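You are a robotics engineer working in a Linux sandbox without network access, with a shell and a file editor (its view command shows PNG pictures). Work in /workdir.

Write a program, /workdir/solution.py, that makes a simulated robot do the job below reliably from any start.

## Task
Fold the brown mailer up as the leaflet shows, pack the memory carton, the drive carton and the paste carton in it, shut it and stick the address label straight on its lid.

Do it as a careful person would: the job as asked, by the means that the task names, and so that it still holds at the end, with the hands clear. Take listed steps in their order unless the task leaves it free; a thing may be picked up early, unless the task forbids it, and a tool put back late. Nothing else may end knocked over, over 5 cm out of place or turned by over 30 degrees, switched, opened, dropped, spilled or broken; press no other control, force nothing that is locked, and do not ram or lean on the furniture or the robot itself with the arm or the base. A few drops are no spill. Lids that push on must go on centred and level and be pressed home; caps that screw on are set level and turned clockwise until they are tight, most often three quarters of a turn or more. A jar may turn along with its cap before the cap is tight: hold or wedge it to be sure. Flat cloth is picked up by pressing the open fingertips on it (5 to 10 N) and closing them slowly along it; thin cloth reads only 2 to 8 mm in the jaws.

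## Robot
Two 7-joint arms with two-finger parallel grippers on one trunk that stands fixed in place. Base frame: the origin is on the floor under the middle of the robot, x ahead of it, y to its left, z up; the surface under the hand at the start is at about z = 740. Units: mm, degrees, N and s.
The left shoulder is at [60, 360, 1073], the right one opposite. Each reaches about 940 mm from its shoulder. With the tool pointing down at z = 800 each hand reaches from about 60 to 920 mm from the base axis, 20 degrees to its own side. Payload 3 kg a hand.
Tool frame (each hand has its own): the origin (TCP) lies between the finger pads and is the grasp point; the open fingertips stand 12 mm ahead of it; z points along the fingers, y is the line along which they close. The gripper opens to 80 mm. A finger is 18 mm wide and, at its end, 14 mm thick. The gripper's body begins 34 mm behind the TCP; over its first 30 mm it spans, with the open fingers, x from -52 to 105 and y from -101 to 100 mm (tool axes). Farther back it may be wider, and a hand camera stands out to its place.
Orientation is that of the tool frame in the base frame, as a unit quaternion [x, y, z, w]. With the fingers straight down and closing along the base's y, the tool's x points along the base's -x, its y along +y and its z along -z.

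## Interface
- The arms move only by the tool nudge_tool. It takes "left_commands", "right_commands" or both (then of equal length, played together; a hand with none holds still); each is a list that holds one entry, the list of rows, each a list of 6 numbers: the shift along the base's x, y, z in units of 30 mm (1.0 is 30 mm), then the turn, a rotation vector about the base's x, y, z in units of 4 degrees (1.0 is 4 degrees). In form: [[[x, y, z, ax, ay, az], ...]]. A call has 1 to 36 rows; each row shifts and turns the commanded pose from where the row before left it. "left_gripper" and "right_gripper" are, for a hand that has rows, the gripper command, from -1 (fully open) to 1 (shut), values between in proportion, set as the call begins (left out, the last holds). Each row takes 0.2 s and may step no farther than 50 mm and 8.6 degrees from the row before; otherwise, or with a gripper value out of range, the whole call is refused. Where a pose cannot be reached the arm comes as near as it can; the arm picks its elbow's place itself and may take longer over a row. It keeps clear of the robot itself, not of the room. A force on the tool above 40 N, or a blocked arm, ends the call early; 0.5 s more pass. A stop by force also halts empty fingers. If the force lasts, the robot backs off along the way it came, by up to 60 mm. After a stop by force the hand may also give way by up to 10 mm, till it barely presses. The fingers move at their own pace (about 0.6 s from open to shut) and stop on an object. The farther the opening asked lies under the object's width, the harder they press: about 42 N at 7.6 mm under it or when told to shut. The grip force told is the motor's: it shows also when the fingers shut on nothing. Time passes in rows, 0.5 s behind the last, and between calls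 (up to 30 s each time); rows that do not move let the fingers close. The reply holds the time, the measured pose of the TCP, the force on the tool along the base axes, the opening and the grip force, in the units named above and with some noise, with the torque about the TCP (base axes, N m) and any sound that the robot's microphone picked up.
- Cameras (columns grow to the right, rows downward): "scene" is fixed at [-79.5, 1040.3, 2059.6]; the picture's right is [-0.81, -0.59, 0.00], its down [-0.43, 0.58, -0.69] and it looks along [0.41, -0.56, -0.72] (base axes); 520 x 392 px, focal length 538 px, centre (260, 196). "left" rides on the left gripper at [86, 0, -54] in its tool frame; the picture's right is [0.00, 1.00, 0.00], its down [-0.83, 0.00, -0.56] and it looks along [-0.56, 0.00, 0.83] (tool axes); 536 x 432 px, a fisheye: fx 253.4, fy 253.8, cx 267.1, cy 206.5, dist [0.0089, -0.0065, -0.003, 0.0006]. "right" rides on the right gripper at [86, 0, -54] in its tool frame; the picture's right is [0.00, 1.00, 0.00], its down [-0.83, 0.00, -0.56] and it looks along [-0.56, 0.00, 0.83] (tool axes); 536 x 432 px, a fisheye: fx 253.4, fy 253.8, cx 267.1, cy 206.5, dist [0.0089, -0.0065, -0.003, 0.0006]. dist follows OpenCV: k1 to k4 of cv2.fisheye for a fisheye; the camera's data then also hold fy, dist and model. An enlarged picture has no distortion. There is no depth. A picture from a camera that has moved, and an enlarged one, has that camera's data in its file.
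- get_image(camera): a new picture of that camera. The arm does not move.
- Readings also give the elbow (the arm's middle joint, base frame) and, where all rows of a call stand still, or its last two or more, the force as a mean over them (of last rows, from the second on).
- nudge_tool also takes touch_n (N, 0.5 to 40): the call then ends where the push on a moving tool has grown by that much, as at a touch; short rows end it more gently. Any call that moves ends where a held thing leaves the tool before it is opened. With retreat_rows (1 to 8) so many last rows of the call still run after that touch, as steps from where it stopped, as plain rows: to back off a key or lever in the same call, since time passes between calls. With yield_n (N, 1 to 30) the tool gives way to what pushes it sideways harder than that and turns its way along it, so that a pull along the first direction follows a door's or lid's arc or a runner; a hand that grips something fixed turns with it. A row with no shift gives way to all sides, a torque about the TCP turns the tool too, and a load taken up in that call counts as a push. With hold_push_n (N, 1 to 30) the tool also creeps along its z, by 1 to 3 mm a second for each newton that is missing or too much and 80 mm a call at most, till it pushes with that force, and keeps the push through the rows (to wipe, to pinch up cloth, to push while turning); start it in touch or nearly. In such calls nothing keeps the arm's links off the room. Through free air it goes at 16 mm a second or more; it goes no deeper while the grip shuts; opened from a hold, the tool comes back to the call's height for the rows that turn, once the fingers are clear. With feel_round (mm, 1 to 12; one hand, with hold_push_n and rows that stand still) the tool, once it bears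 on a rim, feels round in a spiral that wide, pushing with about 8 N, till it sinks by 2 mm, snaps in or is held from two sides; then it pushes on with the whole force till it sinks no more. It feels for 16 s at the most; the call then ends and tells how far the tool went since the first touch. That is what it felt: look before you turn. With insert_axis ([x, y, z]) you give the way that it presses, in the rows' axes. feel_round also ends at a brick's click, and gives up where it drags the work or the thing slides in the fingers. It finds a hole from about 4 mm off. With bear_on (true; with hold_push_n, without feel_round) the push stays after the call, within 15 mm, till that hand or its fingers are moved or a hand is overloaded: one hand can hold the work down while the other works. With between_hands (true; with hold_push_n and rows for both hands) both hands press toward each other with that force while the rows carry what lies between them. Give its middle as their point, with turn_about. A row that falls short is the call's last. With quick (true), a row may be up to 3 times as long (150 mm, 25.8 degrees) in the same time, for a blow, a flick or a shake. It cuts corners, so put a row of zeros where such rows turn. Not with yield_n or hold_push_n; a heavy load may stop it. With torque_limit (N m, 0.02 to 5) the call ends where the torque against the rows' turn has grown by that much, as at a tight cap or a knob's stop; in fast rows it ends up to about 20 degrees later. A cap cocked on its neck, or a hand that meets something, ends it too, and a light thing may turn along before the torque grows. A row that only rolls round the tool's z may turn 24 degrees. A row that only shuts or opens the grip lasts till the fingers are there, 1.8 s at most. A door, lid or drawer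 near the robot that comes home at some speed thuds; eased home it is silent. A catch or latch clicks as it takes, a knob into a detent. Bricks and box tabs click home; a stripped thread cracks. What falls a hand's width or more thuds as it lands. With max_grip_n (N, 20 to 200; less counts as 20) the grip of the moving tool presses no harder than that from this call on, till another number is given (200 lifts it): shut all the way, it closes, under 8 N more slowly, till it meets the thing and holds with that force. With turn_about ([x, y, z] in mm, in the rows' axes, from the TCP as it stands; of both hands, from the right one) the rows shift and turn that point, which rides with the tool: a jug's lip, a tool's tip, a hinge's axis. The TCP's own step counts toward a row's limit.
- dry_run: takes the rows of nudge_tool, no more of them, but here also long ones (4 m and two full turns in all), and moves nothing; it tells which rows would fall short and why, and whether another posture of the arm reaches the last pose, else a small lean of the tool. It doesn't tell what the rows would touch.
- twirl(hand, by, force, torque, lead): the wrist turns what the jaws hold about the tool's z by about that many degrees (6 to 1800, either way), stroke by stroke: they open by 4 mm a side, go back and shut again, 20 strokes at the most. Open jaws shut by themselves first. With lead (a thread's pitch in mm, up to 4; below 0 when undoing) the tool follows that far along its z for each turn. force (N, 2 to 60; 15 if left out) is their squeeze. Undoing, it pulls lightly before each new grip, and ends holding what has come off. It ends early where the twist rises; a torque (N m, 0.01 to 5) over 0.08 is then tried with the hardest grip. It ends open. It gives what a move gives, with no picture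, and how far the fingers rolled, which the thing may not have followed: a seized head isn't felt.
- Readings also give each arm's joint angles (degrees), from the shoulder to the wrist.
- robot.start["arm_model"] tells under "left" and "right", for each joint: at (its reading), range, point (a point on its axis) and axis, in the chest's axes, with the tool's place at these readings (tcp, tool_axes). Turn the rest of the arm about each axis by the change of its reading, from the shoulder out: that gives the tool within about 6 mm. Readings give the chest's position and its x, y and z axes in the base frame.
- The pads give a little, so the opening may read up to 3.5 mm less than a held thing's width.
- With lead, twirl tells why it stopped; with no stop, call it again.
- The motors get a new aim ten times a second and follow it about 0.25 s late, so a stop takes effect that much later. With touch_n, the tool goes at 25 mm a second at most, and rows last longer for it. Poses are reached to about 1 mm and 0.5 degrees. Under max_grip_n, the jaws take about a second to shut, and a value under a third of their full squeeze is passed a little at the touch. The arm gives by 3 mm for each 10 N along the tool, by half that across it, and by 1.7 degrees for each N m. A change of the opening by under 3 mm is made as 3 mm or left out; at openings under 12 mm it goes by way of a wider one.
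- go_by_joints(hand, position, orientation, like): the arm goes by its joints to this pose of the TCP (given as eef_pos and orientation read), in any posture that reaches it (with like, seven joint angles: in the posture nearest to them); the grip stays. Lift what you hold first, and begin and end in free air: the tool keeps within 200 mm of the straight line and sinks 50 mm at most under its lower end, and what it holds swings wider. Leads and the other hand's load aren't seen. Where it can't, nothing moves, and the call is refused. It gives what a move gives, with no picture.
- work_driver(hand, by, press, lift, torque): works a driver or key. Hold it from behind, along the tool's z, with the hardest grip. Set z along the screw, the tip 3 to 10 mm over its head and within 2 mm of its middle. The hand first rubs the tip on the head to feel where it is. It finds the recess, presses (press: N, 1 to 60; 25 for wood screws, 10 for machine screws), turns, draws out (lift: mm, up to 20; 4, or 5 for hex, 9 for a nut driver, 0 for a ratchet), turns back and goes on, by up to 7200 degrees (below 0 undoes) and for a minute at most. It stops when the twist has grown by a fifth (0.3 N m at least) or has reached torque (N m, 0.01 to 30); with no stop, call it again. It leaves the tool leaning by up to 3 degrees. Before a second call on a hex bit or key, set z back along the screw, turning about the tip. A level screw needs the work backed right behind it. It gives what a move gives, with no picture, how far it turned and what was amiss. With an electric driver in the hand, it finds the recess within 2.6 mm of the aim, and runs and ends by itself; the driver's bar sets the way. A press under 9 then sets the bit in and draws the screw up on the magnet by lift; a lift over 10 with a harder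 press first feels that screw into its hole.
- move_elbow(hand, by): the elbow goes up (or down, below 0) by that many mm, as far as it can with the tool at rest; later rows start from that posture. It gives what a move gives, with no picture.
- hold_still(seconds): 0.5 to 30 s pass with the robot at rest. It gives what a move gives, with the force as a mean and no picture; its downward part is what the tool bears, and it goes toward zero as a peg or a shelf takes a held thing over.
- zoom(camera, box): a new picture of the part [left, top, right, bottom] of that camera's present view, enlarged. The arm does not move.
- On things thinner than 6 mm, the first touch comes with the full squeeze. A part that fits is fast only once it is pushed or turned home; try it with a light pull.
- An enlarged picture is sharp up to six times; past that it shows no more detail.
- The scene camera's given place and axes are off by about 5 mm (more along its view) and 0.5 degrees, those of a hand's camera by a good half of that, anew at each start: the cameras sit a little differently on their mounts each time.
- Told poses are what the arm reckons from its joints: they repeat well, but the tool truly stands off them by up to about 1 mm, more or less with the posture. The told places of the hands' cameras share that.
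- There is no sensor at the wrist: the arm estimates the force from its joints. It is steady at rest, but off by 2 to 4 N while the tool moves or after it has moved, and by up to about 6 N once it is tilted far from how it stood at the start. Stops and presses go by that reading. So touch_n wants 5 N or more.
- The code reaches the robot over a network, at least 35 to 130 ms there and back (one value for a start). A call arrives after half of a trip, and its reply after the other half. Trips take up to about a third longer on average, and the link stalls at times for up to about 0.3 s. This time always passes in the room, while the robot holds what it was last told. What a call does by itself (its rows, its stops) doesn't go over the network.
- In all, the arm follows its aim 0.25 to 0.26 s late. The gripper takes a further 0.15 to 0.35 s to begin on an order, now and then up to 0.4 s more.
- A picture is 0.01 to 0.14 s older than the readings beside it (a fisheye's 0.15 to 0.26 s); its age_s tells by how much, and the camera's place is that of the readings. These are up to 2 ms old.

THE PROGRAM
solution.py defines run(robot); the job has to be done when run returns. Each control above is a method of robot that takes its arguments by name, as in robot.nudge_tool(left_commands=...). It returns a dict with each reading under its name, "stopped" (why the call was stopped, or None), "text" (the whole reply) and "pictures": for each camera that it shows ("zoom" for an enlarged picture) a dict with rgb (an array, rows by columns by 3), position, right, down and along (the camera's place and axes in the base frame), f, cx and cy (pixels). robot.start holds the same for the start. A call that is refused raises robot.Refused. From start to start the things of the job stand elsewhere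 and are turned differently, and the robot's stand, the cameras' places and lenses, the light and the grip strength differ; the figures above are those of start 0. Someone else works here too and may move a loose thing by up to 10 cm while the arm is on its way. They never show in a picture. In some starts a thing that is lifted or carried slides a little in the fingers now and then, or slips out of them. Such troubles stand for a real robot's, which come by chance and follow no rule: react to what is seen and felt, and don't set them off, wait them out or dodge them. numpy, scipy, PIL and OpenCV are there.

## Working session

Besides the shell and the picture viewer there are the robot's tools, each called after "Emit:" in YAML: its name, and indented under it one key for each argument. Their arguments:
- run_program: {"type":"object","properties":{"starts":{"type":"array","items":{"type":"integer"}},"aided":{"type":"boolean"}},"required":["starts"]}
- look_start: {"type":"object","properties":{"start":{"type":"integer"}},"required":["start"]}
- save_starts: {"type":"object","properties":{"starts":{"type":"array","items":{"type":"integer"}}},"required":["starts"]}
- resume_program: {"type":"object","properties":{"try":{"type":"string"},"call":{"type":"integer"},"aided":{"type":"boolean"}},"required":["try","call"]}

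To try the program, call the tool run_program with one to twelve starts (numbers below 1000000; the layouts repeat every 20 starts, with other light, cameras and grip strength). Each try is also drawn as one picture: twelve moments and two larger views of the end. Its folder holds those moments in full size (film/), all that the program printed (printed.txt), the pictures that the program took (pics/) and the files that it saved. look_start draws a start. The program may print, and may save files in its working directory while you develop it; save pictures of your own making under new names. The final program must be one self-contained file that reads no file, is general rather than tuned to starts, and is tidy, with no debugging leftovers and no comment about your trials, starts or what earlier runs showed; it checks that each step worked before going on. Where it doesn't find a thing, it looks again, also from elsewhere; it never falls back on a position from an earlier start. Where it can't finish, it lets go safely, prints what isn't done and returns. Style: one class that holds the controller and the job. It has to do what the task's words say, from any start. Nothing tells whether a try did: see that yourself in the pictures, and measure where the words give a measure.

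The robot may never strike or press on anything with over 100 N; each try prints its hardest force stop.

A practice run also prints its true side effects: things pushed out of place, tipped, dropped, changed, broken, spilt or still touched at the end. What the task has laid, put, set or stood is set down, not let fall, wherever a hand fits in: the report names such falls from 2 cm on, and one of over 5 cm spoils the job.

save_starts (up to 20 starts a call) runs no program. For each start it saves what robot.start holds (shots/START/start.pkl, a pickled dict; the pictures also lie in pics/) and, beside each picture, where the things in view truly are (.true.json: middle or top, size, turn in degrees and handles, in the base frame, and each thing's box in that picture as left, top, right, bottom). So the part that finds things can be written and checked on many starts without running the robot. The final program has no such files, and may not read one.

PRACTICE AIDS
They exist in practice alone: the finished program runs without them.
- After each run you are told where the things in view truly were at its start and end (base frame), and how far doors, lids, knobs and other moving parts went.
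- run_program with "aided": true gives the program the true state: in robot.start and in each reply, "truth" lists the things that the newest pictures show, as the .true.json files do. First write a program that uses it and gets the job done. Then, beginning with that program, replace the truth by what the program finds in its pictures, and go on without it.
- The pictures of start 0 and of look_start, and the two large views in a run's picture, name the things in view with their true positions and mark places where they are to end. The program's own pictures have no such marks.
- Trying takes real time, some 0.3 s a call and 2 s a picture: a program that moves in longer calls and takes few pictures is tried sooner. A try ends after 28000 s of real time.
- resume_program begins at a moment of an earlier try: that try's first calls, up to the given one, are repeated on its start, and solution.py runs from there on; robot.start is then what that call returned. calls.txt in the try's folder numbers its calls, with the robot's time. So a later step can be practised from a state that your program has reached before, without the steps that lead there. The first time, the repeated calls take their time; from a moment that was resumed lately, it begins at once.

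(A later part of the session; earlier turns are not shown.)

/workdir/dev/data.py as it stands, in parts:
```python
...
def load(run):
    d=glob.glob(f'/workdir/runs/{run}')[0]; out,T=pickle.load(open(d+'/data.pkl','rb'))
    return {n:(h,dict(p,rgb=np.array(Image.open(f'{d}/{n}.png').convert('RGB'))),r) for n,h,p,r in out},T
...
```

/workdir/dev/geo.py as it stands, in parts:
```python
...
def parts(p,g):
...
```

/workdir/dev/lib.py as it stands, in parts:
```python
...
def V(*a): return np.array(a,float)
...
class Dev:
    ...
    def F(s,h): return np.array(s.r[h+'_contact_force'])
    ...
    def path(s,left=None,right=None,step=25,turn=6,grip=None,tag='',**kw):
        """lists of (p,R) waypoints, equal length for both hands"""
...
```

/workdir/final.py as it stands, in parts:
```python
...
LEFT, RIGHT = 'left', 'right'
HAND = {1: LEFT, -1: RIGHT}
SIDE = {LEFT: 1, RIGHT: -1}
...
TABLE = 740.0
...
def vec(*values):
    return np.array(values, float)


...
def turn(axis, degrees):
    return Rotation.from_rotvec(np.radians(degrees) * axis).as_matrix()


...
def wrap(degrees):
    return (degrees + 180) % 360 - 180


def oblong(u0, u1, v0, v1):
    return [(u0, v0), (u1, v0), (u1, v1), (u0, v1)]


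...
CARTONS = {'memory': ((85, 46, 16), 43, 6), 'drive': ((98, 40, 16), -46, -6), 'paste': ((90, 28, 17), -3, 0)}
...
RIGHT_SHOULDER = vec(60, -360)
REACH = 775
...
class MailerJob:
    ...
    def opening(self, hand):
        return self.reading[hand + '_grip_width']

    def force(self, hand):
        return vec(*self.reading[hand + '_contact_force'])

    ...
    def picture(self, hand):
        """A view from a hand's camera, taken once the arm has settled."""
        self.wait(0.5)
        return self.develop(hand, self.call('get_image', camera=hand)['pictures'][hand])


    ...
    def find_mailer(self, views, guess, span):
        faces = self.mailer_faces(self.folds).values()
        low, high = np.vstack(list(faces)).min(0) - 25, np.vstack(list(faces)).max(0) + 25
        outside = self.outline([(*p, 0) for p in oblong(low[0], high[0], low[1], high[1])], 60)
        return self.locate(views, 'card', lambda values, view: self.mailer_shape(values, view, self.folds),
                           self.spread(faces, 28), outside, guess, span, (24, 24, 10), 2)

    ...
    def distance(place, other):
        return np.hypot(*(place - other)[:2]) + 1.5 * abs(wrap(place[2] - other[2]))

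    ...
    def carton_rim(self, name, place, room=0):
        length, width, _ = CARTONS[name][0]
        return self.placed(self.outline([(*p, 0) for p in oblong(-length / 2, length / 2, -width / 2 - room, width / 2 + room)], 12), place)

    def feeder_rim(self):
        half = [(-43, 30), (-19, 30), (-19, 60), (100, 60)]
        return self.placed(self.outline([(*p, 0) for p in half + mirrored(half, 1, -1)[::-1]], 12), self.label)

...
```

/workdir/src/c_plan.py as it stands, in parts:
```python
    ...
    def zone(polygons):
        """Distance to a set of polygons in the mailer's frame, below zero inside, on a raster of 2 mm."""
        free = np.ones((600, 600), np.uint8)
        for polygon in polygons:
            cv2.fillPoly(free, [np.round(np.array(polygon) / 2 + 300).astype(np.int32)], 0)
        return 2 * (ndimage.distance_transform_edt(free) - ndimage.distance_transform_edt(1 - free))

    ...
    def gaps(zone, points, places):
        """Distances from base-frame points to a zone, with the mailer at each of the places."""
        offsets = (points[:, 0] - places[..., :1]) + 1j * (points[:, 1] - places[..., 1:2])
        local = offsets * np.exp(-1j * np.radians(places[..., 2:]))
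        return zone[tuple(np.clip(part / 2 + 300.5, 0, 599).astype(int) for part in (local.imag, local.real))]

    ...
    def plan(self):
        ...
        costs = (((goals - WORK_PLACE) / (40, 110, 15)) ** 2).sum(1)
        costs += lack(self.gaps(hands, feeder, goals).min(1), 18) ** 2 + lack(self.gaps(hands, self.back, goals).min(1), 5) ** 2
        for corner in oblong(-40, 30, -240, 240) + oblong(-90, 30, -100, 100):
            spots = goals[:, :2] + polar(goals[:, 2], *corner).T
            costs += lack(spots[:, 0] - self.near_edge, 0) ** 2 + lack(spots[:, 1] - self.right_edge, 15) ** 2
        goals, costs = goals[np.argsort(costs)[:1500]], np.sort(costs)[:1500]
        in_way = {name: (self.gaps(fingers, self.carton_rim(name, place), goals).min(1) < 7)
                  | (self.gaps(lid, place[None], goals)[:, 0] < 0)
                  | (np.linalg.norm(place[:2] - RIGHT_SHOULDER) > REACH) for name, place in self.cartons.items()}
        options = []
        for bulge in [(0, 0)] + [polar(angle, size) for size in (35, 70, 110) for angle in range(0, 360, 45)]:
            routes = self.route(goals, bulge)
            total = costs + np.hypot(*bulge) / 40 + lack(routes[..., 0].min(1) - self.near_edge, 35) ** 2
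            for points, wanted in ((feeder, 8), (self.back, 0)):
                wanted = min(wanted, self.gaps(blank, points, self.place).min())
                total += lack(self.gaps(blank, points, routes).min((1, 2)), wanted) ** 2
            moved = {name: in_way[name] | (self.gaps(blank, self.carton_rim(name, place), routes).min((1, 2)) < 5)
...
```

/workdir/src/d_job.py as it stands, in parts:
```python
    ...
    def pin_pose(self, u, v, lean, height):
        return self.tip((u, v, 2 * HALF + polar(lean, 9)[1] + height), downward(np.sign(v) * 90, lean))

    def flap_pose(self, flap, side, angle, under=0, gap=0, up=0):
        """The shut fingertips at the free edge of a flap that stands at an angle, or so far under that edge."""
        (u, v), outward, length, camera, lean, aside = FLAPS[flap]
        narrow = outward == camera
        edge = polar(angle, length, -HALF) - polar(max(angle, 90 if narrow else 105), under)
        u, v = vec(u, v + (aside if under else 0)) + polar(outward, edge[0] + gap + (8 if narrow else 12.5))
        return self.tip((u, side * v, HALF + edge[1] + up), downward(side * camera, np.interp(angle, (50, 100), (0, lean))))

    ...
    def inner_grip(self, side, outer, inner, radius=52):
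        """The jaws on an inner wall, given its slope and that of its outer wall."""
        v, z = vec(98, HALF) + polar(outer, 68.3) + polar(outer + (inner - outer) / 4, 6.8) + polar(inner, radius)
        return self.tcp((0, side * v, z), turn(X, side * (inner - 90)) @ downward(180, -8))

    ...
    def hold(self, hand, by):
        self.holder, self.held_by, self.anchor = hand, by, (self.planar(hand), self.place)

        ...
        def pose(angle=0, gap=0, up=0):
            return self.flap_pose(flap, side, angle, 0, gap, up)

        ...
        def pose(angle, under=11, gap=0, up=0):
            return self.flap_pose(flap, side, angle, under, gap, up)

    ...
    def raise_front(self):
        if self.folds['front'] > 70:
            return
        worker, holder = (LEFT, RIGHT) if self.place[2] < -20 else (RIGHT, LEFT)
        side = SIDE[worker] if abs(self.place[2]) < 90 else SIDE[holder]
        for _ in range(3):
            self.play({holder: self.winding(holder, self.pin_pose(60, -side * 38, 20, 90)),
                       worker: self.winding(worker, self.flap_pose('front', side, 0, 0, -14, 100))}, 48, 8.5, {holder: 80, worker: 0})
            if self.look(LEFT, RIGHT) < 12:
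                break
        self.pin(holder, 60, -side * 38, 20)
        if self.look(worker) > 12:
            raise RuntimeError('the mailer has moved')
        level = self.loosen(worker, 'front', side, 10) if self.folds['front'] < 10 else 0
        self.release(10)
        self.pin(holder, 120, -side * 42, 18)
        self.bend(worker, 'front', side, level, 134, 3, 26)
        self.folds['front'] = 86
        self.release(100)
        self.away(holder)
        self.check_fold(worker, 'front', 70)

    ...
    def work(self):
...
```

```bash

    def fold_wall(self, side):
        hand = HAND[side]

        def jaws(opening, *path):
            return [self.straddle_pose(side, opening, *point) for point in path]

        self.take_lid(-side)
        if self.folds[f'{hand} outer'] < 25:
            self.crease_wall(side)
        self.clicks = 0
        self.move(hand, jaws(58, (240, 120, 35), (215, 50, 45)), 30, grip=58)
        self.move(hand, jaws(58, (150, 38, 45)), 12)
        self.move(hand, jaws(58, (124, 44, 42), (110, 50, 34)), 10)
        self.move(hand, jaws(58, (100, 55, 25), (98.5, 52, 12)), 8)
        self.play({hand: jaws(40, (98.5, 46, 5), (98.5, 37, 0))}, 8, grips={hand: 40})
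        self.play({hand: jaws(24, (99, 34, 0))}, 8, grips={hand: 24})
        self.seat_wall(side)
        for _ in range(2):
            if self.clicks >= 2:
                break
            self.play({hand: jaws(32, (99.4, 33, 5), (99.4, 32, 10), (99.4, 32, 10))}, 8, grips={hand: 32})
            self.push(hand, -Z, 22, jaws(32, *((99.4, 32, lean) for lean in (10, 10, 10, 10, 10, 10, 8, 6, 4, 2, 0, 0, 0, 0))))
            self.play({hand: jaws(26, (99.4, 33, 0)) * 2}, 6, grips={hand: 26})
            self.seat_wall(side)
        self.play({hand: [shifted(self.pose(hand), 6 * Z)] * 3}, 4, grips={hand: 40})
        self.shift(hand, 70 * Z, 25)
        self.folds.update({f'{hand} outer': 90, f'{hand} top': 90, f'{hand} inner': 90,
                           f'{hand} front ear': 90, f'{hand} back ear': 90, 'front': 88})
        self.move(hand, [self.tcp((-25, side * 130, 140), self.aim[hand][1]), self.tcp((-25, side * 260, 160), self.aim[hand][1])], 45)
        self.check_fold(hand, f'{hand} outer', 75)

    # ---- Cartons ----

    def seek(self, hand, find, place):
        """Finds a thing near its last place, else from higher up and from elsewhere."""
        views = []
        for x, y, z in [(None, None, None), (*place[:2], 1010), (450, SIDE[hand] * 250, 1080), (650, SIDE[hand] * 250, 1050), (500, 0, 1080)]:
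            if x:
                self.play({hand: [shifted(self.aim[hand], Z * max(1010 - self.aim[hand][0][2], 0))]}, 48)
                self.play({hand: self.winding(hand, (vec(min(x, 750), y, z), downward(180, -15)))}, 48, 8.5, {hand: 80})
            views = views[-1:] + [self.picture(hand)]
            found, score = find(views, place, 320 if x else 115)
            if score > 0.5:
                return found
        raise RuntimeError('a thing is not found')

    def carton_pose(self, name, place):
        """The grip on the upper half of a carton; far from the shoulder the hand leans."""
        outward = place[:2] - RIGHT_SHOULDER
        lean = np.interp(np.linalg.norm(outward), (REACH, REACH + 80), (0, 20))
        rotation = turn(vec(*polar(bearing(outward) - 90), 0), lean) @ downward(wrap(2 * (place[2] + 149)) / 2 - 149, -5)
        return vec(*place[:2], TABLE + CARTONS[name][0][2] - 8) - TIP * rotation[:, 2], rotation

    def round_lid(self, pose, height, grip=None):
        """Hops to a pose on the right of the mailer, by way of the lane that is clear of the upright lid."""
        start, end = self.local(self.aim[RIGHT][0]), self.local(pose[0])
        if self.folds['back'] > 25 and min(start[0], end[0]) < 160 and max(start[0], end[0]) > 0:
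            for (u, v, _), rotation in ((start, self.aim[RIGHT][1]), (end, pose[1])):
                if v > -265:
                    self.hop(RIGHT, (self.placed(vec(u, -265, height + TIP), self.place), rotation), height, grip)
        self.hop(RIGHT, pose, height, grip)

    def pick(self, name):
        width = CARTONS[name][0][1]

        def find(views, guess, span):
            return self.find_carton(views, name, guess, span)

        for _ in range(4):
            before = self.cartons[name]
            self.round_lid(shifted(self.carton_pose(name, before), 70 * Z), 78, width + 22)
            self.cartons[name] = self.seek(RIGHT, find, before)
            if np.linalg.norm(self.carton_pose(name, self.cartons[name])[0] + 70 * Z - self.aim[RIGHT][0]) < 15:
                break
        pose = self.carton_pose(name, self.cartons[name])
        self.move(RIGHT, self.winding(RIGHT, shifted(pose, 22 * Z)), grip=width + 22)
        self.move(RIGHT, [pose], 8, touch_n=12)
        self.grip(RIGHT, 0, 3, max_grip_n=20)
        if abs(self.opening(RIGHT) - width + 1) > 3.5:
            raise RuntimeError(f'the {name} carton is not in the jaws')
        self.carried = name

    def set_down(self, pose):
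        self.move(RIGHT, [shifted(pose, 12 * Z)], 20)
        self.play({RIGHT: [pose]}, 5, touch_n=8)
        opening = CARTONS[self.carried][0][1] + 5
        self.carried = None
        self.grip(RIGHT, opening, max_grip_n=200)
        self.shift(RIGHT, 70 * Z, 30)

    def park(self, name, place):
        """Puts a carton where it is out of the way."""
        self.pick(name)
        (position, rotation), before = self.aim[RIGHT], self.cartons[name]
        camera = bearing(rotation[:, 0])
        change = wrap(2 * (camera + place[2] - before[2] + 149)) / 2 - 149 - camera
        pose = self.placed(position - vec(*before[:2], TABLE), (*place[:2], change)), turn(Z, change) @ rotation
        self.hop(RIGHT, shifted(pose, 30 * Z), 36)
        self.set_down(pose)
        self.cartons[name] = self.seek(RIGHT, lambda views, guess, span: self.find_carton(views, name, guess, span), place)
        if np.linalg.norm(self.cartons[name][:2] - place[:2]) > 15:
            raise RuntimeError(f'the {name} carton is not where it was put')

    def packed(self, name, view):
        """Whether the carton's colour shows through the opening of the box."""
        spots = np.stack(np.meshgrid(np.arange(-50, 51, 4.0), np.arange(-86, 87, 4.0), [19.0]), -1).reshape(-1, 3)
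        pixels = self.project(view, self.placed(spots, self.place))
        return 16 * (self.sample(view[name], pixels) * self.sample(view['seen'], pixels, 0) > 0.5).sum() > 400

    def pack(self, name):
        _, v, roll = CARTONS[name]
        rotation = turn(X, roll) @ downward(180, -5)
        if self.holder:
            self.release()
        self.move(LEFT, [self.tcp((40, 260, 230), downward(90, 45))], 40, 8)
        if self.reading['right_joint angles'][2] < -30 or self.reading['right_joint angles'][2] > 60:
            self.swing(RIGHT, self.tcp((-25, -280, 160), downward(180)), [10, 20, 10, 140, 0, 20, 25])
        self.pick(name)
        self.round_lid(self.tcp((-25, -265, 50), rotation), 36)
        self.move(RIGHT, [self.tcp((-25, -260, 112), rotation)], 35)
        self.look(LEFT, RIGHT)
        self.move(RIGHT, [self.tcp((-25, -260, 112), rotation), self.tcp((-25, v, 112), rotation)], 35)
        if self.look(RIGHT) > 12:
            raise RuntimeError('the mailer has moved')
        self.move(RIGHT, [self.tcp((-4, v, 112), rotation), self.tip((-1, v, 85), rotation)], 20)
        self.set_down(self.tip((-1, v, 27.5), rotation))
        self.move(RIGHT, [self.tcp((-25, v, 125), downward(180, -5))], 30)
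        inside = self.packed(name, self.picture(RIGHT))
        self.move(RIGHT, [self.tcp((-25, -265, 125), downward(180, -5))], 48)
        if not inside:
            raise RuntimeError(f'the {name} carton is not in the box')

    # ---- Shutting ----

    def fold_wing(self, side):
        hand, name = HAND[side], f'{HAND[side]} wing'
        if side < 0:
            self.take_lid(1)
            self.move(RIGHT, [self.tcp((0, -260, 150), downward(-90, 45))], 40, 8.5)
        else:
            self.take_tuck()
        self.move(hand, [self.wing_pose(side, 0, 90, 12)], 40, 8.5, 0)
        self.move(hand, [self.wing_pose(side, 0, gap=12)] + [self.wing_pose(side, angle) for angle in range(0, 91, 15)], 20)
        self.move(hand, [self.wing_pose(side, angle) for angle in range(104, 161, 14)], 12)
        self.wait(2)
        self.move(hand, [self.wing_pose(side, angle) for angle in (140, 120, 100, 85)] + [self.wing_pose(side, 85, gap=50)])
        self.folds[name] = 88
        self.look(LEFT, RIGHT, folds=[name])
        if self.folds[name] < 65:
            raise RuntimeError(f'the {name} is not folded')

    def take_tuck(self):
        if self.held_by == 'tuck':
            return
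        self.move(RIGHT, [self.tuck_grip(0, 70)], 30, grip=40)
        self.move(RIGHT, [self.tuck_grip(0)], 20)
        self.clamp(RIGHT, 'tuck flap')
        if self.holder:
            self.release(80)
        self.press_down(RIGHT, 9)
        self.hold(RIGHT, 'tuck')

    def fork_lid(self):
        """The right hand bends the tuck flap over, and the left one takes lid and flap between its open fingers."""
        self.take_tuck()
        self.hop(LEFT, self.tuck_pose(75, 70), 270, 64)
        self.move(RIGHT, [self.tuck_grip(tuck, sink=0.5) for tuck in np.linspace(0, 75, 9)], 12)
        self.move(LEFT, [self.tuck_pose(75, 15)], 20)
        self.move(LEFT, [self.tuck_pose(75, 1)], 6)
        self.grip(RIGHT, 13, 3)
        self.holder = self.held_by = None
        self.aim[RIGHT] = self.pose(RIGHT)
        self.shift(RIGHT, -75 * self.aim[RIGHT][1][:, 2], 20)
        self.move(LEFT, [self.tuck_pose(tuck) for tuck in (82, 88, 95, 102)] + [self.fork_pose(0, 64)], 6)
        self.move(RIGHT, [self.tcp((0, -230, 170), downward(-90, 60))], 40, 8.5, 80)

    def shut_lid(self):
        self.fork_lid()
        self.move(LEFT, [self.fork_pose(lid, 64) for lid in range(8, 41, 8)], 10, 4)
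        for opening in (54, 48, 42):
            self.move(LEFT, [self.fork_pose(42, opening)] * 3, grip=opening)
            self.move(LEFT, [self.fork_pose(lid, opening) for lid in (48, 54, 59, 63)], 8, 4)
            if self.force(LEFT)[2] < 11:
                break
            self.move(LEFT, [self.fork_pose(lid, opening) for lid in (54, 42)], 8, 4)
        else:
            raise RuntimeError('the tuck flap does not go in')
        self.move(LEFT, [self.fork_pose(63.5, 67), self.fork_pose(64, 80), self.fork_pose(64, 80)], grip=80)
        self.move(LEFT, [self.fork_pose(lid, 80, np.interp(lid, (64, 85), (FORK_LEAN - 64, 0))) for lid in (69, 74, 80, 85, 88)], 4)
        self.shift(LEFT, 40 * Z, 25)
        self.folds.update(lid=84, tuck=95)
        self.look(RIGHT, folds=['lid'])
        if self.folds['lid'] < 70:
            raise RuntimeError('the tuck flap is not in the box')
        self.move(LEFT, [self.tcp((-32, 0, 120), downward(90))], grip=0)
        self.move(LEFT, [self.tcp((-32, 0, 88), downward(90))], 8)
        self.press_down(LEFT, 15)
        self.move(LEFT, [shifted(self.pose(LEFT), 80 * Z)])
        self.folds.update(lid=91, tuck=88)
        self.away(LEFT)
        self.look(LEFT, RIGHT, folds=['lid'])
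        if self.folds['lid'] < 85:
            raise RuntimeError('the lid is not shut')

    # ---- Label ----

    @staticmethod
    def slanted(heading, tip, pitch):
        """The jaws open up and down and point along the heading, down by the pitch."""
        rotation = turn(Z, heading) @ frame(rising(-pitch), -Y)
        return tip - TIP * rotation[:, 2], rotation

    def take_label(self):
        def find(views, guess, span):
            return self.find_label(views, guess, (span, span, 60 if span < 200 else 175))

        def pose(forward, up):
            return self.slanted(self.label[2], self.placed(vec(forward - 42.5, 0, LABEL_HEIGHT + up), self.label), 40)

        for _ in range(4):
            before = self.label
            self.hop(LEFT, (self.placed(vec(0, 0, LABEL_HEIGHT + 110), before), downward(before[2] + 180)), 170, 80)
            self.label = self.seek(LEFT, find, before)
            if self.distance(before, self.label) < 15:
                break
        flip = 1 if self.label[2] < 0 else -1
        self.swing(LEFT, pose(-50, 130), [0, 25, 0, 135, 125 * flip, 30, 20 * flip - 90])
        self.move(LEFT, [pose(-25, 12)], grip=50)
        self.move(LEFT, [pose(17.5, 12)], 10)
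        self.grip(LEFT, 0, 5)
        self.move(LEFT, [pose(20, 25), pose(28, 50), pose(34, 70)], 6)
        self.move(LEFT, [pose(10, 140)])
        self.carried = 'label'

    def label_pose(self, end, middle, up=0, slip=(0, 0, 0)):
        """The left hand's pose when the label's free third and its middle third slope by so much.

        The slip tells how the label sits in the jaws: shifted to the camera's side, farther out, and turned.
        """
        u, z = vec(42.5, 70.4 + up) + polar(180 - end, 28.3) + polar(180 - middle, 28.3) + polar(180 - LABEL_PITCH, 21.5)
        position, rotation = self.slanted(self.place[2], self.placed(vec(u, LABEL_V, z), self.place), LABEL_PITCH)
        turned = rotation @ turn(Y, -slip[2])
        return position + TIP * rotation[:, 2] - turned @ (slip[0], 0, slip[1] + TIP), turned

    def label_slip(self):
        """Measures with the right camera how the label sits in the left jaws."""
        position, rotation = self.pose(LEFT)
        face = self.outline([(x, 0, z) for z, x in oblong(-7, 78, -30, 30)], 3)

        def shape(values, view):
            hanging = face @ (turn(Y, values[2]) @ turn(X, values[3])).T + (values[0], 0, values[1] + TIP)
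            return [hanging @ rotation.T + position]

        view = self.picture(RIGHT)
        view['seen'] = view['round']
        values, agree, _ = max((self.fit([view], 'light', shape, (0, 0, skew, 0), (6, 6, 10, 6)) for skew in (0, -12, 12)), key=lambda fit: fit[1])
        if agree < 0.4:
            self.carried = None
            raise RuntimeError('the label is not in the jaws')
        return values[:3]

    def dab_pose(self, u, up, lean):
        rotation = downward(0, lean)
        return self.tip(vec(u, LABEL_V, 70.2 + up) - (9 if lean else 0) * rotation[:, 0], rotation)

    def stick_label(self):
        """Lays the label's free end on the lid, holds it there while the jaws let go, and presses it all down."""
        if not self.carried:
            self.take_label()
        self.move(RIGHT, [self.tcp((0, -330, 200), downward(-90, 45))], 40, 8.5)
        self.swing(LEFT, self.label_pose(LABEL_PITCH, LABEL_PITCH, 110), [45, 19, -8, 140, -110, 22, -120])
        self.look(RIGHT)
        self.move(LEFT, [self.label_pose(LABEL_PITCH + 5, LABEL_PITCH + 3, 25)], 20)
        self.move(RIGHT, [self.tcp((170, -230, 190), downward(-17, 20)), self.tcp((170, LABEL_V, 190), downward(0, 20))], 40, 8.5, 80)
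        self.look(RIGHT)
        slip = self.label_slip()
        self.move(LEFT, [self.label_pose(LABEL_PITCH + 5, LABEL_PITCH + 3, up, slip) for up in (15, 0)]
                  + [self.label_pose(LABEL_PITCH * (1 - share), LABEL_PITCH * (1 - share / 1.5), 0, slip) for share in np.linspace(0, 1, 6)], 5)
        self.move(LEFT, [self.label_pose(0, 8, 0, slip), self.label_pose(0, 0, 0, slip)], 3)
        self.move(RIGHT, [self.dab_pose(70, 45, 50), self.dab_pose(30, 14, 50), self.dab_pose(8, 3, 50)], 15, grip=0)
        self.press_down(RIGHT, 12, 7)
        self.carried = None
        upper = self.aim[LEFT][1][:, 1] * np.sign(self.aim[LEFT][1][2, 1])
        self.move(LEFT, [shifted(self.aim[LEFT], upper * rise) for rise in (3, 7, 7)], grip=14)
        self.shift(LEFT, self.along(-21 * X), 2)
        self.shift(LEFT, self.along(vec(-30, 0, 10)), 6)
        self.shift(LEFT, self.along(vec(0, 200, 60)), 40)
        self.move(RIGHT, [shifted(self.pose(RIGHT), 30 * Z), self.dab_pose(30, 40, 0)], spin=8)
        for u in (30, 1, -28):
            self.move(RIGHT, [self.dab_pose(u, 20, 0), self.dab_pose(u, 2, 0)], 8)
            self.press_down(RIGHT, 10, 6)
            self.aim[RIGHT] = self.pose(RIGHT)
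            self.shift(RIGHT, 20 * Z)
        self.shift(RIGHT, 110 * Z)

    def check_label(self):
        face = self.outline([(*p, 70.7) for p in oblong(-42.5, 42.5, -30, 30)], 3)
        self.look(RIGHT)
        values, agree, _ = self.fit([self.picture(RIGHT)], 'light', lambda values, view: [self.placed(face, values)],
                                    (*self.placed(vec(0, LABEL_V, 0), self.place)[:2], self.place[2]), (8, 8, 8))
        if agree < 0.6 or abs(wrap(values[2] - self.place[2])) > 5:
            raise RuntimeError('the label is not seen straight on the lid')

    # ---- The job ----

    def view_from(self, centre, x, y, z, camera, lean=0):
        """Views from both hands, which stand on either side of a point."""
        self.play({hand: self.winding(hand, (vec(centre[0] + x, centre[1] + side * y, z), downward(side * camera, lean)))
                   for side, hand in HAND.items()}, 48, 8.5, dict.fromkeys(SIDE, 80))
        return [self.picture(hand) for hand in SIDE]

    def survey(self):
        """Finds the blank, the cartons, the label and the free part of the table."""
        for x, z in ((480, 1080), (620, 1080), (380, 1050)):
            views = self.view_from((0, 0), x, 200, z, 180, -15)
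            place, score = self.find_mailer(views, (500, 50, 0), (260, 330, 175))
            if score > 0.5:
                views += self.view_from(place, 50, 170, 990, 90) + self.view_from(place, 130, 150, 960, 45)
                self.place, agree = self.calibrate(views, place)
                if agree > 0.55:
                    break
        else:
            raise RuntimeError('the mailer is not found')
        self.label, score = self.find_label(views[0::2], (620, self.place[1] + 300, 0), (280, 300, 60))
        if score < 0.5:
            self.label = self.seek(LEFT, lambda views, guess, span: self.find_label(views, guess, (span, span, 175)), self.label)
        self.away(LEFT, 260)
        for name in CARTONS:
            place, score = self.find_carton(views[1::2], name, (540, self.place[1] - 230, 0), 330)
            self.cartons[name] = place if score > 0.5 else \
                self.seek(RIGHT, lambda views, guess, span: self.find_carton(views, name, guess, span), place)
        self.map_table(views)

    def let_go(self, keep_lid=False):
        """Puts down a carton, opens the jaws and takes the hands up and aside."""
        if self.carried in CARTONS and self.opening(RIGHT) > 10:
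            self.aim[RIGHT] = self.pose(RIGHT)
            self.round_lid(shifted(self.carton_pose(self.carried, self.cartons[self.carried]), 30 * Z), 100)
            self.set_down(self.carton_pose(self.carried, self.cartons[self.carried]))
        if self.carried in CARTONS:
            self.carried = None
        if not (keep_lid and self.held_by in ('lid', 'tuck') and 1.2 < self.opening(self.holder) < 7):
            self.holder = self.held_by = None
        free = [hand for hand in SIDE if hand != self.holder and not (hand == LEFT and self.carried)]
        for hand in free:
            self.aim[hand] = self.pose(hand)
            self.play({hand: [self.aim[hand]] * 3}, grips={hand: min(self.opening(hand) + 26, 80)}, max_grip_n=200)
            self.play({hand: [shifted(self.pose(hand), -80 * self.aim[hand][1][:, 2])]})
        if self.place is not None:
            for hand in free:
                self.away(hand, 270)
        return free

    def attempt(self, what, step, *arguments, folds=(), tries=3):
        """Does a step; when it fails, steps back, looks at the folds that it concerns and tries again."""
        for left in reversed(range(tries)):
            try:
                return step(*arguments)
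            except RuntimeError as error:
                if not left:
                    raise RuntimeError(f'{what}: {error}') from None
                print(f'Trying again to {what}: {error}')
            free = self.let_go(keep_lid=True)
            if self.place is not None:
                self.look(*free, folds=folds)

    def make_room(self):
        route, parks, _ = self.plan()
        for name, place in parks.items():
            self.attempt(f'move the {name} carton aside', self.park, name, place)
        self.work_place = route
        self.away(RIGHT, 260)

    def steps(self):
        yield 'find the things', self.survey, (), ()
        yield 'make room', self.make_room, (), ()
        yield 'raise the front wall', self.raise_front, (), ['front']
        yield 'slide the blank to where there is room', lambda: self.carry_blank(self.work_place), (), ['front']
        for side, name in HAND.items():
            yield f'fold the {name} front ear', self.fold_front_ear, (side,), [f'{name} front ear']
        for side, name in HAND.items():
            yield f'fold the {name} back ear', self.fold_back_ear, (side,), [f'{name} back ear']
        yield 'raise the back wall', self.raise_back, (), ['back', 'right wing']
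        for side, name in HAND.items():
            yield f'fold the {name} wall', self.fold_wall, (side,), [f'{name} outer', f'{name} inner']
        for name in CARTONS:
            yield f'pack the {name} carton', self.pack, (name,), ()
        for side in (-1, 1):
            yield f'fold the {HAND[side]} wing', self.fold_wing, (side,), [f'{HAND[side]} wing']
        yield 'shut the lid', self.shut_lid, (), ['lid', 'tuck']
        yield 'stick the label on', self.stick_label, (), ()
        yield 'check the label', self.check_label, (), ()

    def work(self):
        steps = list(self.steps())
        for index, (what, step, arguments, folds) in enumerate(steps):
            try:
                self.attempt(what, step, *arguments, folds=folds)
            except RuntimeError as error:
                print(f'Gave up: {error}. Not done: ' + '; '.join(entry[0] for entry in steps[index:]) + '.')
                try:
                    self.let_go()
                except RuntimeError as error:
                    print(f'The hands could not be cleared: {error}')
                return
        print('The mailer is folded, packed, shut and labelled.')


def run(robot):
    MailerJob(robot).work()
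EOF
python - <<'EOF'
s=open('b_see.py').read()
s=s.replace("""        cv2.circle(hidden, (int(view['cx']), int(view['cy'])), 262, 0, -1)
""","""        cv2.circle(hidden, (int(view['cx']), int(view['cy'])), 262, 0, -1)
        hidden[[0, 1, -2, -1]] = hidden[:, [0, 1, -2, -1]] = 1
        view['round'] = 1 - hidden.astype(np.float32)
""").replace("""        hidden[[0, 1, -2, -1]] = hidden[:, [0, 1, -2, -1]] = 1
        view['seen']""","""        view['seen']""")
open('b_see.py','w').write(s)
EOF
cat > build.sh <<'EOF'
#!/bin/bash
# build.sh            -> final program in /workdir/final.py
# build.sh dev 'code' -> solution.py with the logging overlay
cd /workdir/src; cat a_head.py b_see.py c_plan.py d_job.py > ../final.py
if [ "$1" = dev ]; then (cat ../final.py overlay.py; echo "$2") > ../solution.py; fi
python -m pyflakes ../final.py 2>/dev/null; wc -l ../final.py
EOF
chmod +x build.sh; ./build.sh
cat > t7.py <<'EOF'
# compare the ported poses with the tested ones
import sys; sys.path.insert(0,'/workdir')
import final as F, numpy as np, pickle
exec(open('/workdir/dev/lib.py').read()+open('/workdir/dev/steps.py').read())
class Rb: start=pickle.load(open('/workdir/shots/11/start.pkl','rb'))
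d=Dev(Rb); d.O=V(480,75,740); d.M=rot(Z,12); j=F.MailerJob(Rb); j.place=V(480,75,12)
def c(n,a,b):
    e=np.linalg.norm(a[0]-b[0]),Rot.from_matrix(a[1]@b[1].T).magnitude()*57.3
    if max(e)>.05: print(n,np.round(e,2))
for s in (1,-1):
    c('pin',pin(d,L,60,s*38,20,s)(70),j.pin_pose(60,s*38,20,70))
    for n,f in (('front',front_flap),('back ear',back_ear),('wing',wing_flap),('inner',inner_flap)):
        for a in ((0,0,-14,6),(30,10,0,0),(130,11,2,3)): c(n,f(d,s)(*a),j.flap_pose(n,s,*a))
        c(n+'axis',(edge_axis(d,f(d,s),20)*100,DOWN),(j.flap_axis(n,s,20)*100,DOWN))
    c('fw',fw_pose(d,s,80,125),j.front_pose(s,80,125))
    for e in (-32,90,122): c('ear',ear_pose(d,s,e,50),j.ear_pose(s,e))
    c('nip',ear_nip(d,s,20),j.tip((-51.3,s*69,40),F.turn(Y,-3)@F.downward(s*90,12)))
    c('lid',hold_lid(d,s,42,2,15,124,76,30),j.corner_pose(s,42,2,30,15,124,76))
    c('iw',grip_iw(d,s,35,90),j.inner_grip(s,35,90)); c('jaw',nod(jaw(d,s,58,124,44,42,-6)),j.straddle_pose(s,58,124,44,42))
    for w in (0,60,150): c('wing',wing_pose(d,s,w,90,gap=12),j.wing_pose(s,w,90,12))
c('wg',hold_wing(d,30,40,bend=5),j.wing_grip(30,40,5))
c('tuck',hold_tuck(d,0,70),j.tuck_grip(0,70)); c('tuck(3 expected)',hold_tuck(d,60,0,.5),j.tuck_grip(60,0,.5))
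for t in (75,102): c('tp',tuck_pose(d,t,52,64,43,15),j.tuck_pose(t,15))
for a in (90,50,27): c('fork',fork(d,a,38,54,52),j.fork_pose(90-a,54))
f=V(np.cos(.3),np.sin(.3),0); c('slant',slant(f,V(1,2,3),40),j.slanted(np.degrees(.3),V(1,2,3),40))
c('dab',dab(d,9,-18,3),j.dab_pose(9,3,50)); c('t',(X,d.tool((1,-.3,0),20)),(X,j.tcp((0,0,0),F.downward(-16.7,20))[1]))
c('pk',(X,rot(d.M@X,6)@d.tool((-1,0,0))@rot(Y,-5)),(X,j.tcp((0,0,0),F.turn(X,6)@F.downward(180,-5))[1]))
print('checked')
EOF
python t7.py
```

```text
1446 ../final.py
iw [ 0. 16.]
jaw [ 0. 16.]
iw [ 0. 16.]
jaw [ 0. 16.]
tuck(3 expected) [3. 0.]
pk [ 0. 10.]
checked
```

```bash
cd /workdir/src; sed -i 's/downward(180, -8)/downward(180, 8)/g; s/downward(180, -5)/downward(180, 5)/g; s|/ 2 - 149, -5)|/ 2 - 149, 5)|' d_job.py; sed -i 's/F.downward(180,-5)/F.downward(180,5)/' t7.py
cat > overlay.py <<'EOF'


import pickle, sys, time, traceback
from PIL import Image
np.set_printoptions(precision=1, suppress=True, linewidth=200)
TRUE = {'front': 'front wall', 'back': 'back wall', 'lid': 'lid', 'tuck': 'tuck flap'}
for _n in HAND.values():
    TRUE.update({f'{_n} front ear': f'{_n} front ear', f'{_n} back ear': f'{_n} back ear', f'{_n} wing': f'{_n} lid wing',
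                 f'{_n} outer': f'{_n} outer wall', f'{_n} top': f'{_n} wall top', f'{_n} inner': f'{_n} inner wall'})
KEEP = ('mounts', 'place', 'folds', 'holder', 'held_by', 'anchor', 'cartons', 'carried', 'label', 'near_edge', 'right_edge', 'back', 'work_place', 'aim', 'slip')


class Done(BaseException):
    pass


class Dev(MailerJob):
    override, first, last, state, keep_pictures = False, None, None, None, True

    def __init__(s, robot):
        s.T, s.now, s.n, s.out, s.meta, s.notes = {}, [], 0, open('log.txt', 'w'), [], []
        super().__init__(robot)
        s.truth(robot.start)
        if s.state:
            s.n, state = s.state
            for k, v in state.items(): setattr(s, k, v)

    def log(s, *a):
        print(f"[{s.n}] t{s.reading['time']:.0f}", *a, file=s.out, flush=True)

    def note(s, *a):
        s.log('**', *a); s.notes.append(f'[{s.n}]' + ' '.join(map(str, a))[:90])

    def truth(s, r):
        t = r.get('truth')
        if t:
            t = t['things'] if isinstance(t, dict) else t
            s.now = [x['name'].replace('brown mailer ', '') for x in t]
            s.T.update(zip(s.now, t))

    def true_place(s):
        m = s.T.get('brown mailer')
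        return vec(*m['centre'][:2], wrap(m['yaw'] + 90)) if m and 'brown mailer' in s.now else None

    def angles(s):
        ab = lambda n: ''.join(w[0] for w in n.split()).upper()
        p = s.true_place()
        return ' '.join(f"{ab(n)}={s.T[n]['now']:.0f}" for n in sorted(s.now) if 'now' in s.T[n] and abs(s.T[n]['now']) > 1.6) + \
            ('' if p is None or s.place is None else f" |err {s.place - p} t{s.T['brown mailer']['tilt']}")

    def call(s, control, **a):
        s.n += 1
        where = '/'.join(f.name for f in traceback.extract_stack()[:-1] if f.name not in ('play', 'move', 'call', 'run', 'work', 'attempt', 'shift', '<module>', '<lambda>', '<listcomp>'))
        r = super().call(control, **a); s.truth(r)
        hands = [h for h in SIDE if h + '_commands' in a or a.get('hand') == h]
        if hands:
            f = lambda v, n=0: ','.join(f'{x:.{n}f}' for x in v)
            loc = (lambda p: p) if s.place is None else s.local
            extra = ' / '.join(l for l in r['text'].split('\n') if 'heard' in l or 'short by' in l or 'leant' in l)[:200]
            s.log('/'.join(where.split('/')[-3:]), *[f"{h[0]}({f(loc(s.pose(h)[0]), 1)}) F({f(s.force(h) @ turn(Z, 0 if s.place is None else s.place[2]))}) w{s.opening(h):.0f} j{f(s.reading[h + '_joint angles'][2:])}" for h in hands], s.angles(), extra)
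            if r['stopped'] and 'as was asked' not in r['stopped']: s.note('STOP', where.split('/')[-1], r['stopped'][11:75])
            elif 'short by' in extra: s.note('SHORT', '/'.join(where.split('/')[-2:]), extra[:60])
        return r

    def develop(s, hand, picture):
        if s.keep_pictures:
            Image.fromarray(np.asarray(picture['rgb']).astype(np.uint8)).save(f'v{s.n:03d}.png')
            s.meta.append(dict(n=s.n, hand=hand, picture={k: v for k, v in picture.items() if k != 'rgb'}, by=[f.name for f in traceback.extract_stack()[-7:-2]],
                               reading={k: v for k, v in s.reading.items() if k.startswith(('left', 'right'))}, place=s.place, folds=dict(s.folds),
                               mounts=dict(s.mounts), truth=dict(s.T), now=list(s.now)))
        return super().develop(hand, picture)

    def overlap(s, views, place):
        s.iou = super().overlap(views, place); s.ious.append(round(float(s.iou), 2))
        return s.iou

    def look(s, *hands, folds=()):
        s.ious, before, nominal = [], s.place, dict(s.folds)
        try: moved = super().look(*hands, folds=folds)
        except RuntimeError:
            s.note('UNSEEN', s.ious)
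            if not s.override: raise
            moved = 0
        p = s.true_place()
        s.log('LOOK', hands, s.ious, f'moved {moved:.1f}', '' if p is None else f'err {s.place - p}', *[f"{n} {s.folds[n]:.0f}/{s.T.get(TRUE[n], {}).get('now', -99):.0f}" for n in folds])
        if p is not None and s.distance(s.place, p) > 6.5:
            s.note('PLACE', s.place - p)
            if s.override:
                s.place = p; moved = s.distance(before, p)
                if s.holder: s.hold(s.holder, s.held_by)
        for n in folds:
            if TRUE[n] in s.now and abs(s.T[TRUE[n]]['now'] - s.folds[n]) > 12:
                s.note('FOLD', n, f"{s.folds[n]:.0f}/{s.T[TRUE[n]]['now']:.0f}")
                if s.override: s.folds[n] = s.T[TRUE[n]]['now']
            elif TRUE[n] not in s.now and s.override: s.folds[n] = nominal[n]
        return moved

    def find_carton(s, views, name, guess, span):
        p, score = super().find_carton(views, name, guess, span); t = s.T.get(name + ' carton')
        s.log('CARTON', name, p, f'{score:.2f}', t and (p - vec(*t['centre'][:2], t['yaw']), t['tilt']))
        return p, score

    def find_label(s, views, guess, span):
        p, score = super().find_label(views, guess, span); t = s.T.get('address label')
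        s.log('LABEL', p, f'{score:.2f}', t and p - vec(*t['centre'][:2], t['yaw'] + 90))
        return p, score

    def plan(s):
        r = super().plan(); s.log('PLAN', s.place, '->', r[0][-1], r[1], r[2], s.near_edge, s.right_edge)
        return r

    def label_slip(s):
        try: slip = super().label_slip()
        except RuntimeError:
            s.note('NOLABEL')
            if not s.override: raise
            slip = np.zeros(3); s.carried = 'label'
        s.log('SLIP', slip, s.T.get('address label'))
        return slip

    def attempt(s, what, step, *a, **k):
        if s.first:
            if not what.startswith(s.first): return
            s.first = None
        pickle.dump((s.n, {k: getattr(s, k) for k in KEEP if hasattr(s, k)}), open(f'state{s.n:03d}.pkl', 'wb'))
        s.log('=====', what)
        if s.last and what.startswith(s.last): raise Done
        def logged(*a):
            try: return step(*a)
            except RuntimeError as e: s.note('FAIL', what, e); raise
        return super().attempt(what, logged, *a, **k)


def run(robot):
    job = Dev(robot)
    out, sys.stdout = sys.stdout, job.out
    try: job.work()
    except Done: pass
    except Exception: job.note('CRASH'); traceback.print_exc(file=job.out)
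    finally:
        sys.stdout = out; job.log('END', job.angles()); pickle.dump(job.meta, open('meta.pkl', 'wb'))
        print(job.n, 'calls,', len(job.notes), 'notes')
EOF
./build.sh; python t7.py; python - <<'EOF'
import json,glob
t=json.load(open(glob.glob('/workdir/shots/0/pics/*scene*.true.json')[0])); t=t['things'] if isinstance(t,dict) else t
print([x['name'] for x in t])
EOF
cat > t8.py <<'EOF'
# clearance of the first hand poses to the feeder, and gaps between cartons, over the 20 layouts
import sys; sys.path[:0]=['/workdir','/workdir/dev']
import final as F, numpy as np, pickle, geo, layouts
from final import *
for s in range(20):
    class Rb: start=pickle.load(open(f'/workdir/shots/{s}/start.pkl','rb'))
    T=layouts.truth(s); j=F.MailerJob(Rb); m=T['brown mailer']; j.place=vec(*m['centre'][:2],wrap(m['yaw']+90)); l=T['address label']; j.label=vec(*l['centre'][:2],l['yaw']+90)
    pts=np.vstack([j.feeder_rim()+Z*z for z in (5,20,35,50,65,75)]); o=[]
    for side in (-1,1):
        P=[j.pin_pose(60,-side*38,20,0),j.pin_pose(120,-side*42,18,0),j.flap_pose('front',side,0),j.flap_pose('front',side,134,11)]
        o.append(round(min(min(v.min() for v in geo.parts((pts-p)@R,80).values()) for p,R in P)))
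    C={n:vec(*T[n+' carton']['centre'][:2],T[n+' carton']['yaw']) for n in CARTONS}; g=[]
    for n,p in C.items():
        oth=np.vstack([j.carton_rim(k,q) for k,q in C.items() if k!=n]); loc=abs((oth-vec(*p[:2],TABLE))@turn(Z,p[2]))
        near=loc[loc[:,0]<16]; g.append(round(near[:,1].min()-CARTONS[n][0][1]/2) if len(near) else 999)
    print(s,j.place,o,g,round(max(np.linalg.norm(p[:2]-RIGHT_SHOULDER) for p in C.values())),j.label)
EOF
python t8.py
```

```text
1446 ../final.py
tuck(3 expected) [3. 0.]
checked
['brown mailer', 'memory carton', 'brown mailer inside', 'drive carton', 'paste carton', 'address label', 'label feeder', 'brown mailer left back ear', 'brown mailer left lid wing', 'brown mailer left outer wall', 'brown mailer left wall top', 'brown mailer left inner wall', 'brown mailer back wall', 'brown mailer right inner wall', 'brown mailer lid', 'brown mailer left front ear']
0 [460. 103.   4.] [28, 101] [143, 94, 92] 661 [608. 363. -12.]
1 [388. 141.  -3.] [55, 150] [324, 999, 77] 623 [647. 338. -15.]
2 [508.  29. -12.] [40, 92] [144, 999, 999] 676 [668. 284. -30.]
3 [383.  79. -30.] [87, 56] [999, 999, 999] 631 [485. 377. -28.]
4 [518. 129.  -4.] [-2, 75] [999, 46, 163] 704 [687. 331.  -7.]
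5 [457.   1.  23.] [90, 162] [332, 999, 999] 662 [501. 359.  15.]
6 [476. -10.  22.] [69, 150] [289, 999, 145] 711 [718. 268. -29.]
7 [535. 128.   3.] [72, 151] [999, 129, 999] 814 [766. 372. -17.]
8 [ 343. -110.   -1.] [147, 201] [999, 999, 999] 608 [511. 262.   3.]
9 [430. 127.  28.] [14, 117] [999, 999, 999] 663 [578. 374.  35.]
10 [411.  53.  18.] [60, 170] [999, 83, 71] 648 [618. 322.  34.]
11 [428.  93.  10.] [68, 168] [999, 999, 999] 687 [685. 341. -29.]
12 [427. 105.   1.] [66, 148] [999, 999, 154] 733 [652. 345.  -5.]
13 [568. -68. 130.] [110, 71] [53, 999, 999] 693 [672. 257. -32.]
14 [451.  35.   8.] [51, 128] [85, 999, 999] 747 [600. 312.  18.]
15 [480.  71.  -2.] [21, 93] [999, 61, 63] 630 [633. 307.  21.]
16 [463.  51.  11.] [99, 185] [156, 999, 999] 780 [669. 344.  37.]
17 [495. -38.  12.] [35, 133] [90, 999, 999] 611 [676. 228. -36.]
18 [388. 242.   2.] [50, 144] [999, 67, 68] 656 [629. 455. -20.]
19 [566.  58. -14.] [40, 109] [999, 999, 999] 769 [757. 285.  18.]
```

```bash
cd /workdir/src; python - <<'EOF'
s=open('d_job.py').read()
s=s.replace("""        worker, holder = (LEFT, RIGHT) if self.place[2] < -20 else (RIGHT, LEFT)
        side = SIDE[worker] if abs(self.place[2]) < 90 else SIDE[holder]
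""","""        facing = 1 if abs(self.place[2]) < 90 else -1
        cramped = self.gaps(self.zone([oblong(40, 140, 0, facing * 172)]), self.feeder_rim(), self.place).min() < 12
        worker, holder = (LEFT, RIGHT) if cramped or self.place[2] < -20 else (RIGHT, LEFT)
        side = SIDE[worker] * facing
""")
open('d_job.py','w').write(s)
s=open('c_plan.py').read()
s=s.replace("RIGHT_SHOULDER) > REACH) for","RIGHT_SHOULDER) > REACH + 15) for")
open('c_plan.py','w').write(s)
EOF
./build.sh
cat > mock.py <<'EOF'
import sys; sys.path[:0]=['/workdir','/workdir/dev']
import final as F, numpy as np, pickle, layouts, data
from final import *
D,T=data.load('072_start'+sys.argv[1])
class Rb:
    class Refused(Exception): pass
    start=pickle.load(open(f'/workdir/shots/{int(sys.argv[1])%20}/start.pkl','rb'))
    r=dict(start); n=0; t=0
    def out(s): s.n+=1; return {**s.r,'stopped':None,'text':'heard: click, click\n'}
    def nudge_tool(s,**a):
        for h in SIDE:
            if h+'_commands' in a:
                rows=a[h+'_commands'][0]; assert 0<len(rows)<=36; p=vec(*s.r[h+'_eef_pos']); R=Rotation.from_quat(s.r[h+'_orientation']); s.t+=.2*len(rows)+.7
                for w in rows:
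                    w=np.array(w); assert np.linalg.norm(w[:3])*30<=50.01 and np.linalg.norm(w[3:])*4<=8.601
                    p=p+w[:3]*30; R=Rotation.from_rotvec(w[3:]*4,degrees=True)*R
                s.r[h+'_eef_pos']=p; s.r[h+'_orientation']=R.as_quat(); s.r[h+'_contact_force']=[0,0,0]
                if 'hold_push_n' in a: s.r[h+'_contact_force']=-np.array(a['insert_axis'])*9
                if h+'_gripper' in a: assert abs(a[h+'_gripper'])<=1; s.r[h+'_grip_width']=max(3,40*(1-a[h+'_gripper']))
                if a.get('max_grip_n')==20: s.r[h+'_grip_width']=s.w
        return s.out()
    def hold_still(s,seconds): return s.out()
    def go_by_joints(s,hand,position,orientation,like): s.r[hand+'_eef_pos']=position; s.r[hand+'_orientation']=orientation; return s.out()
    def get_image(s,camera): return {**s.out(),'pictures':{camera:D['a_'+camera[0]][1]}}
class M(MailerJob):
    k=0
    def view_from(s,*a):
        super().view_from(*a); n='abc'[s.k]; s.k+=1; keep=s.reading; V=[]
        for h in SIDE: s.reading=D[n+'_'+h[0]][2]; V.append(s.develop(h,D[n+'_'+h[0]][1]))
        s.reading=keep; s.V=V; return V
    def look(s,*h,folds=()):
        if s.k==3:
            s.k=4; keep=s.picture; s.picture=lambda h:s.V[h==RIGHT]; print('look',super().look(LEFT,RIGHT,folds=['front','left wing']),s.overlap(s.V,s.place),s.folds['front'],s.folds['left wing']); s.picture=keep; s.folds['front']=s.folds['left wing']=0
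            print(s.find_mailer(s.V,s.place+(70,-60,15),(125,125,40)),s.place)
        return 0
    def seek(s,h,find,p): return p
    def pick(s,n): s.robot.w=CARTONS[n][0][1]; super().pick(n)
    def packed(s,n,v): super().packed(n,v); return True
    def label_slip(s):
        try: super().label_slip()
        except RuntimeError: s.carried='label'
        return np.zeros(3)
    def plan(s): r=super().plan(); print(r[0][-1],r[1:],s.near_edge,s.right_edge); return r
r=Rb(); M(r).work(); print(r.n,r.t)
EOF
python mock.py 100; python mock.py 107
```

```text
1448 ../final.py
[460.  20.   0.] ({'memory': array([ 360., -200.,   90.]), 'paste': array([ 730., -110.,   30.])}, np.float64(3.4636828512396693)) 312.45410029625555 -258.05093179015387
look 0.4636381326974167 0.98928374 -0.037453925102818926 0.07811097840379704
(array([460.3, 102.5,   4. ]), np.float64(0.9546409450314287)) [460.3 102.5   4. ]
Trying again to check the label: the label is not seen straight on the lid
Trying again to check the label: the label is not seen straight on the lid
Gave up: check the label: the label is not seen straight on the lid. Not done: check the label.
432 657.5000000000007
[510. 140.   5.] ({'drive': array([770., -80., 120.])}, np.float64(2.8281823921028466)) 410.02191649247027 -258.97306711534236
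look 0.6690625098357618 0.9864261 0.05822710756516421 0.15460143735933804
(array([536.1, 127. ,   2.9]), np.float64(0.9253745638869311)) [536.1 127.    2.9]
Trying again to check the label: the label is not seen straight on the lid
Trying again to check the label: the label is not seen straight on the lid
Gave up: check the label: the label is not seen straight on the lid. Not done: check the label.
421 637.2000000000005
```

```bash
cd /workdir/src; ./build.sh dev 'Dev.override=True'
```

```text
1448 ../final.py
```

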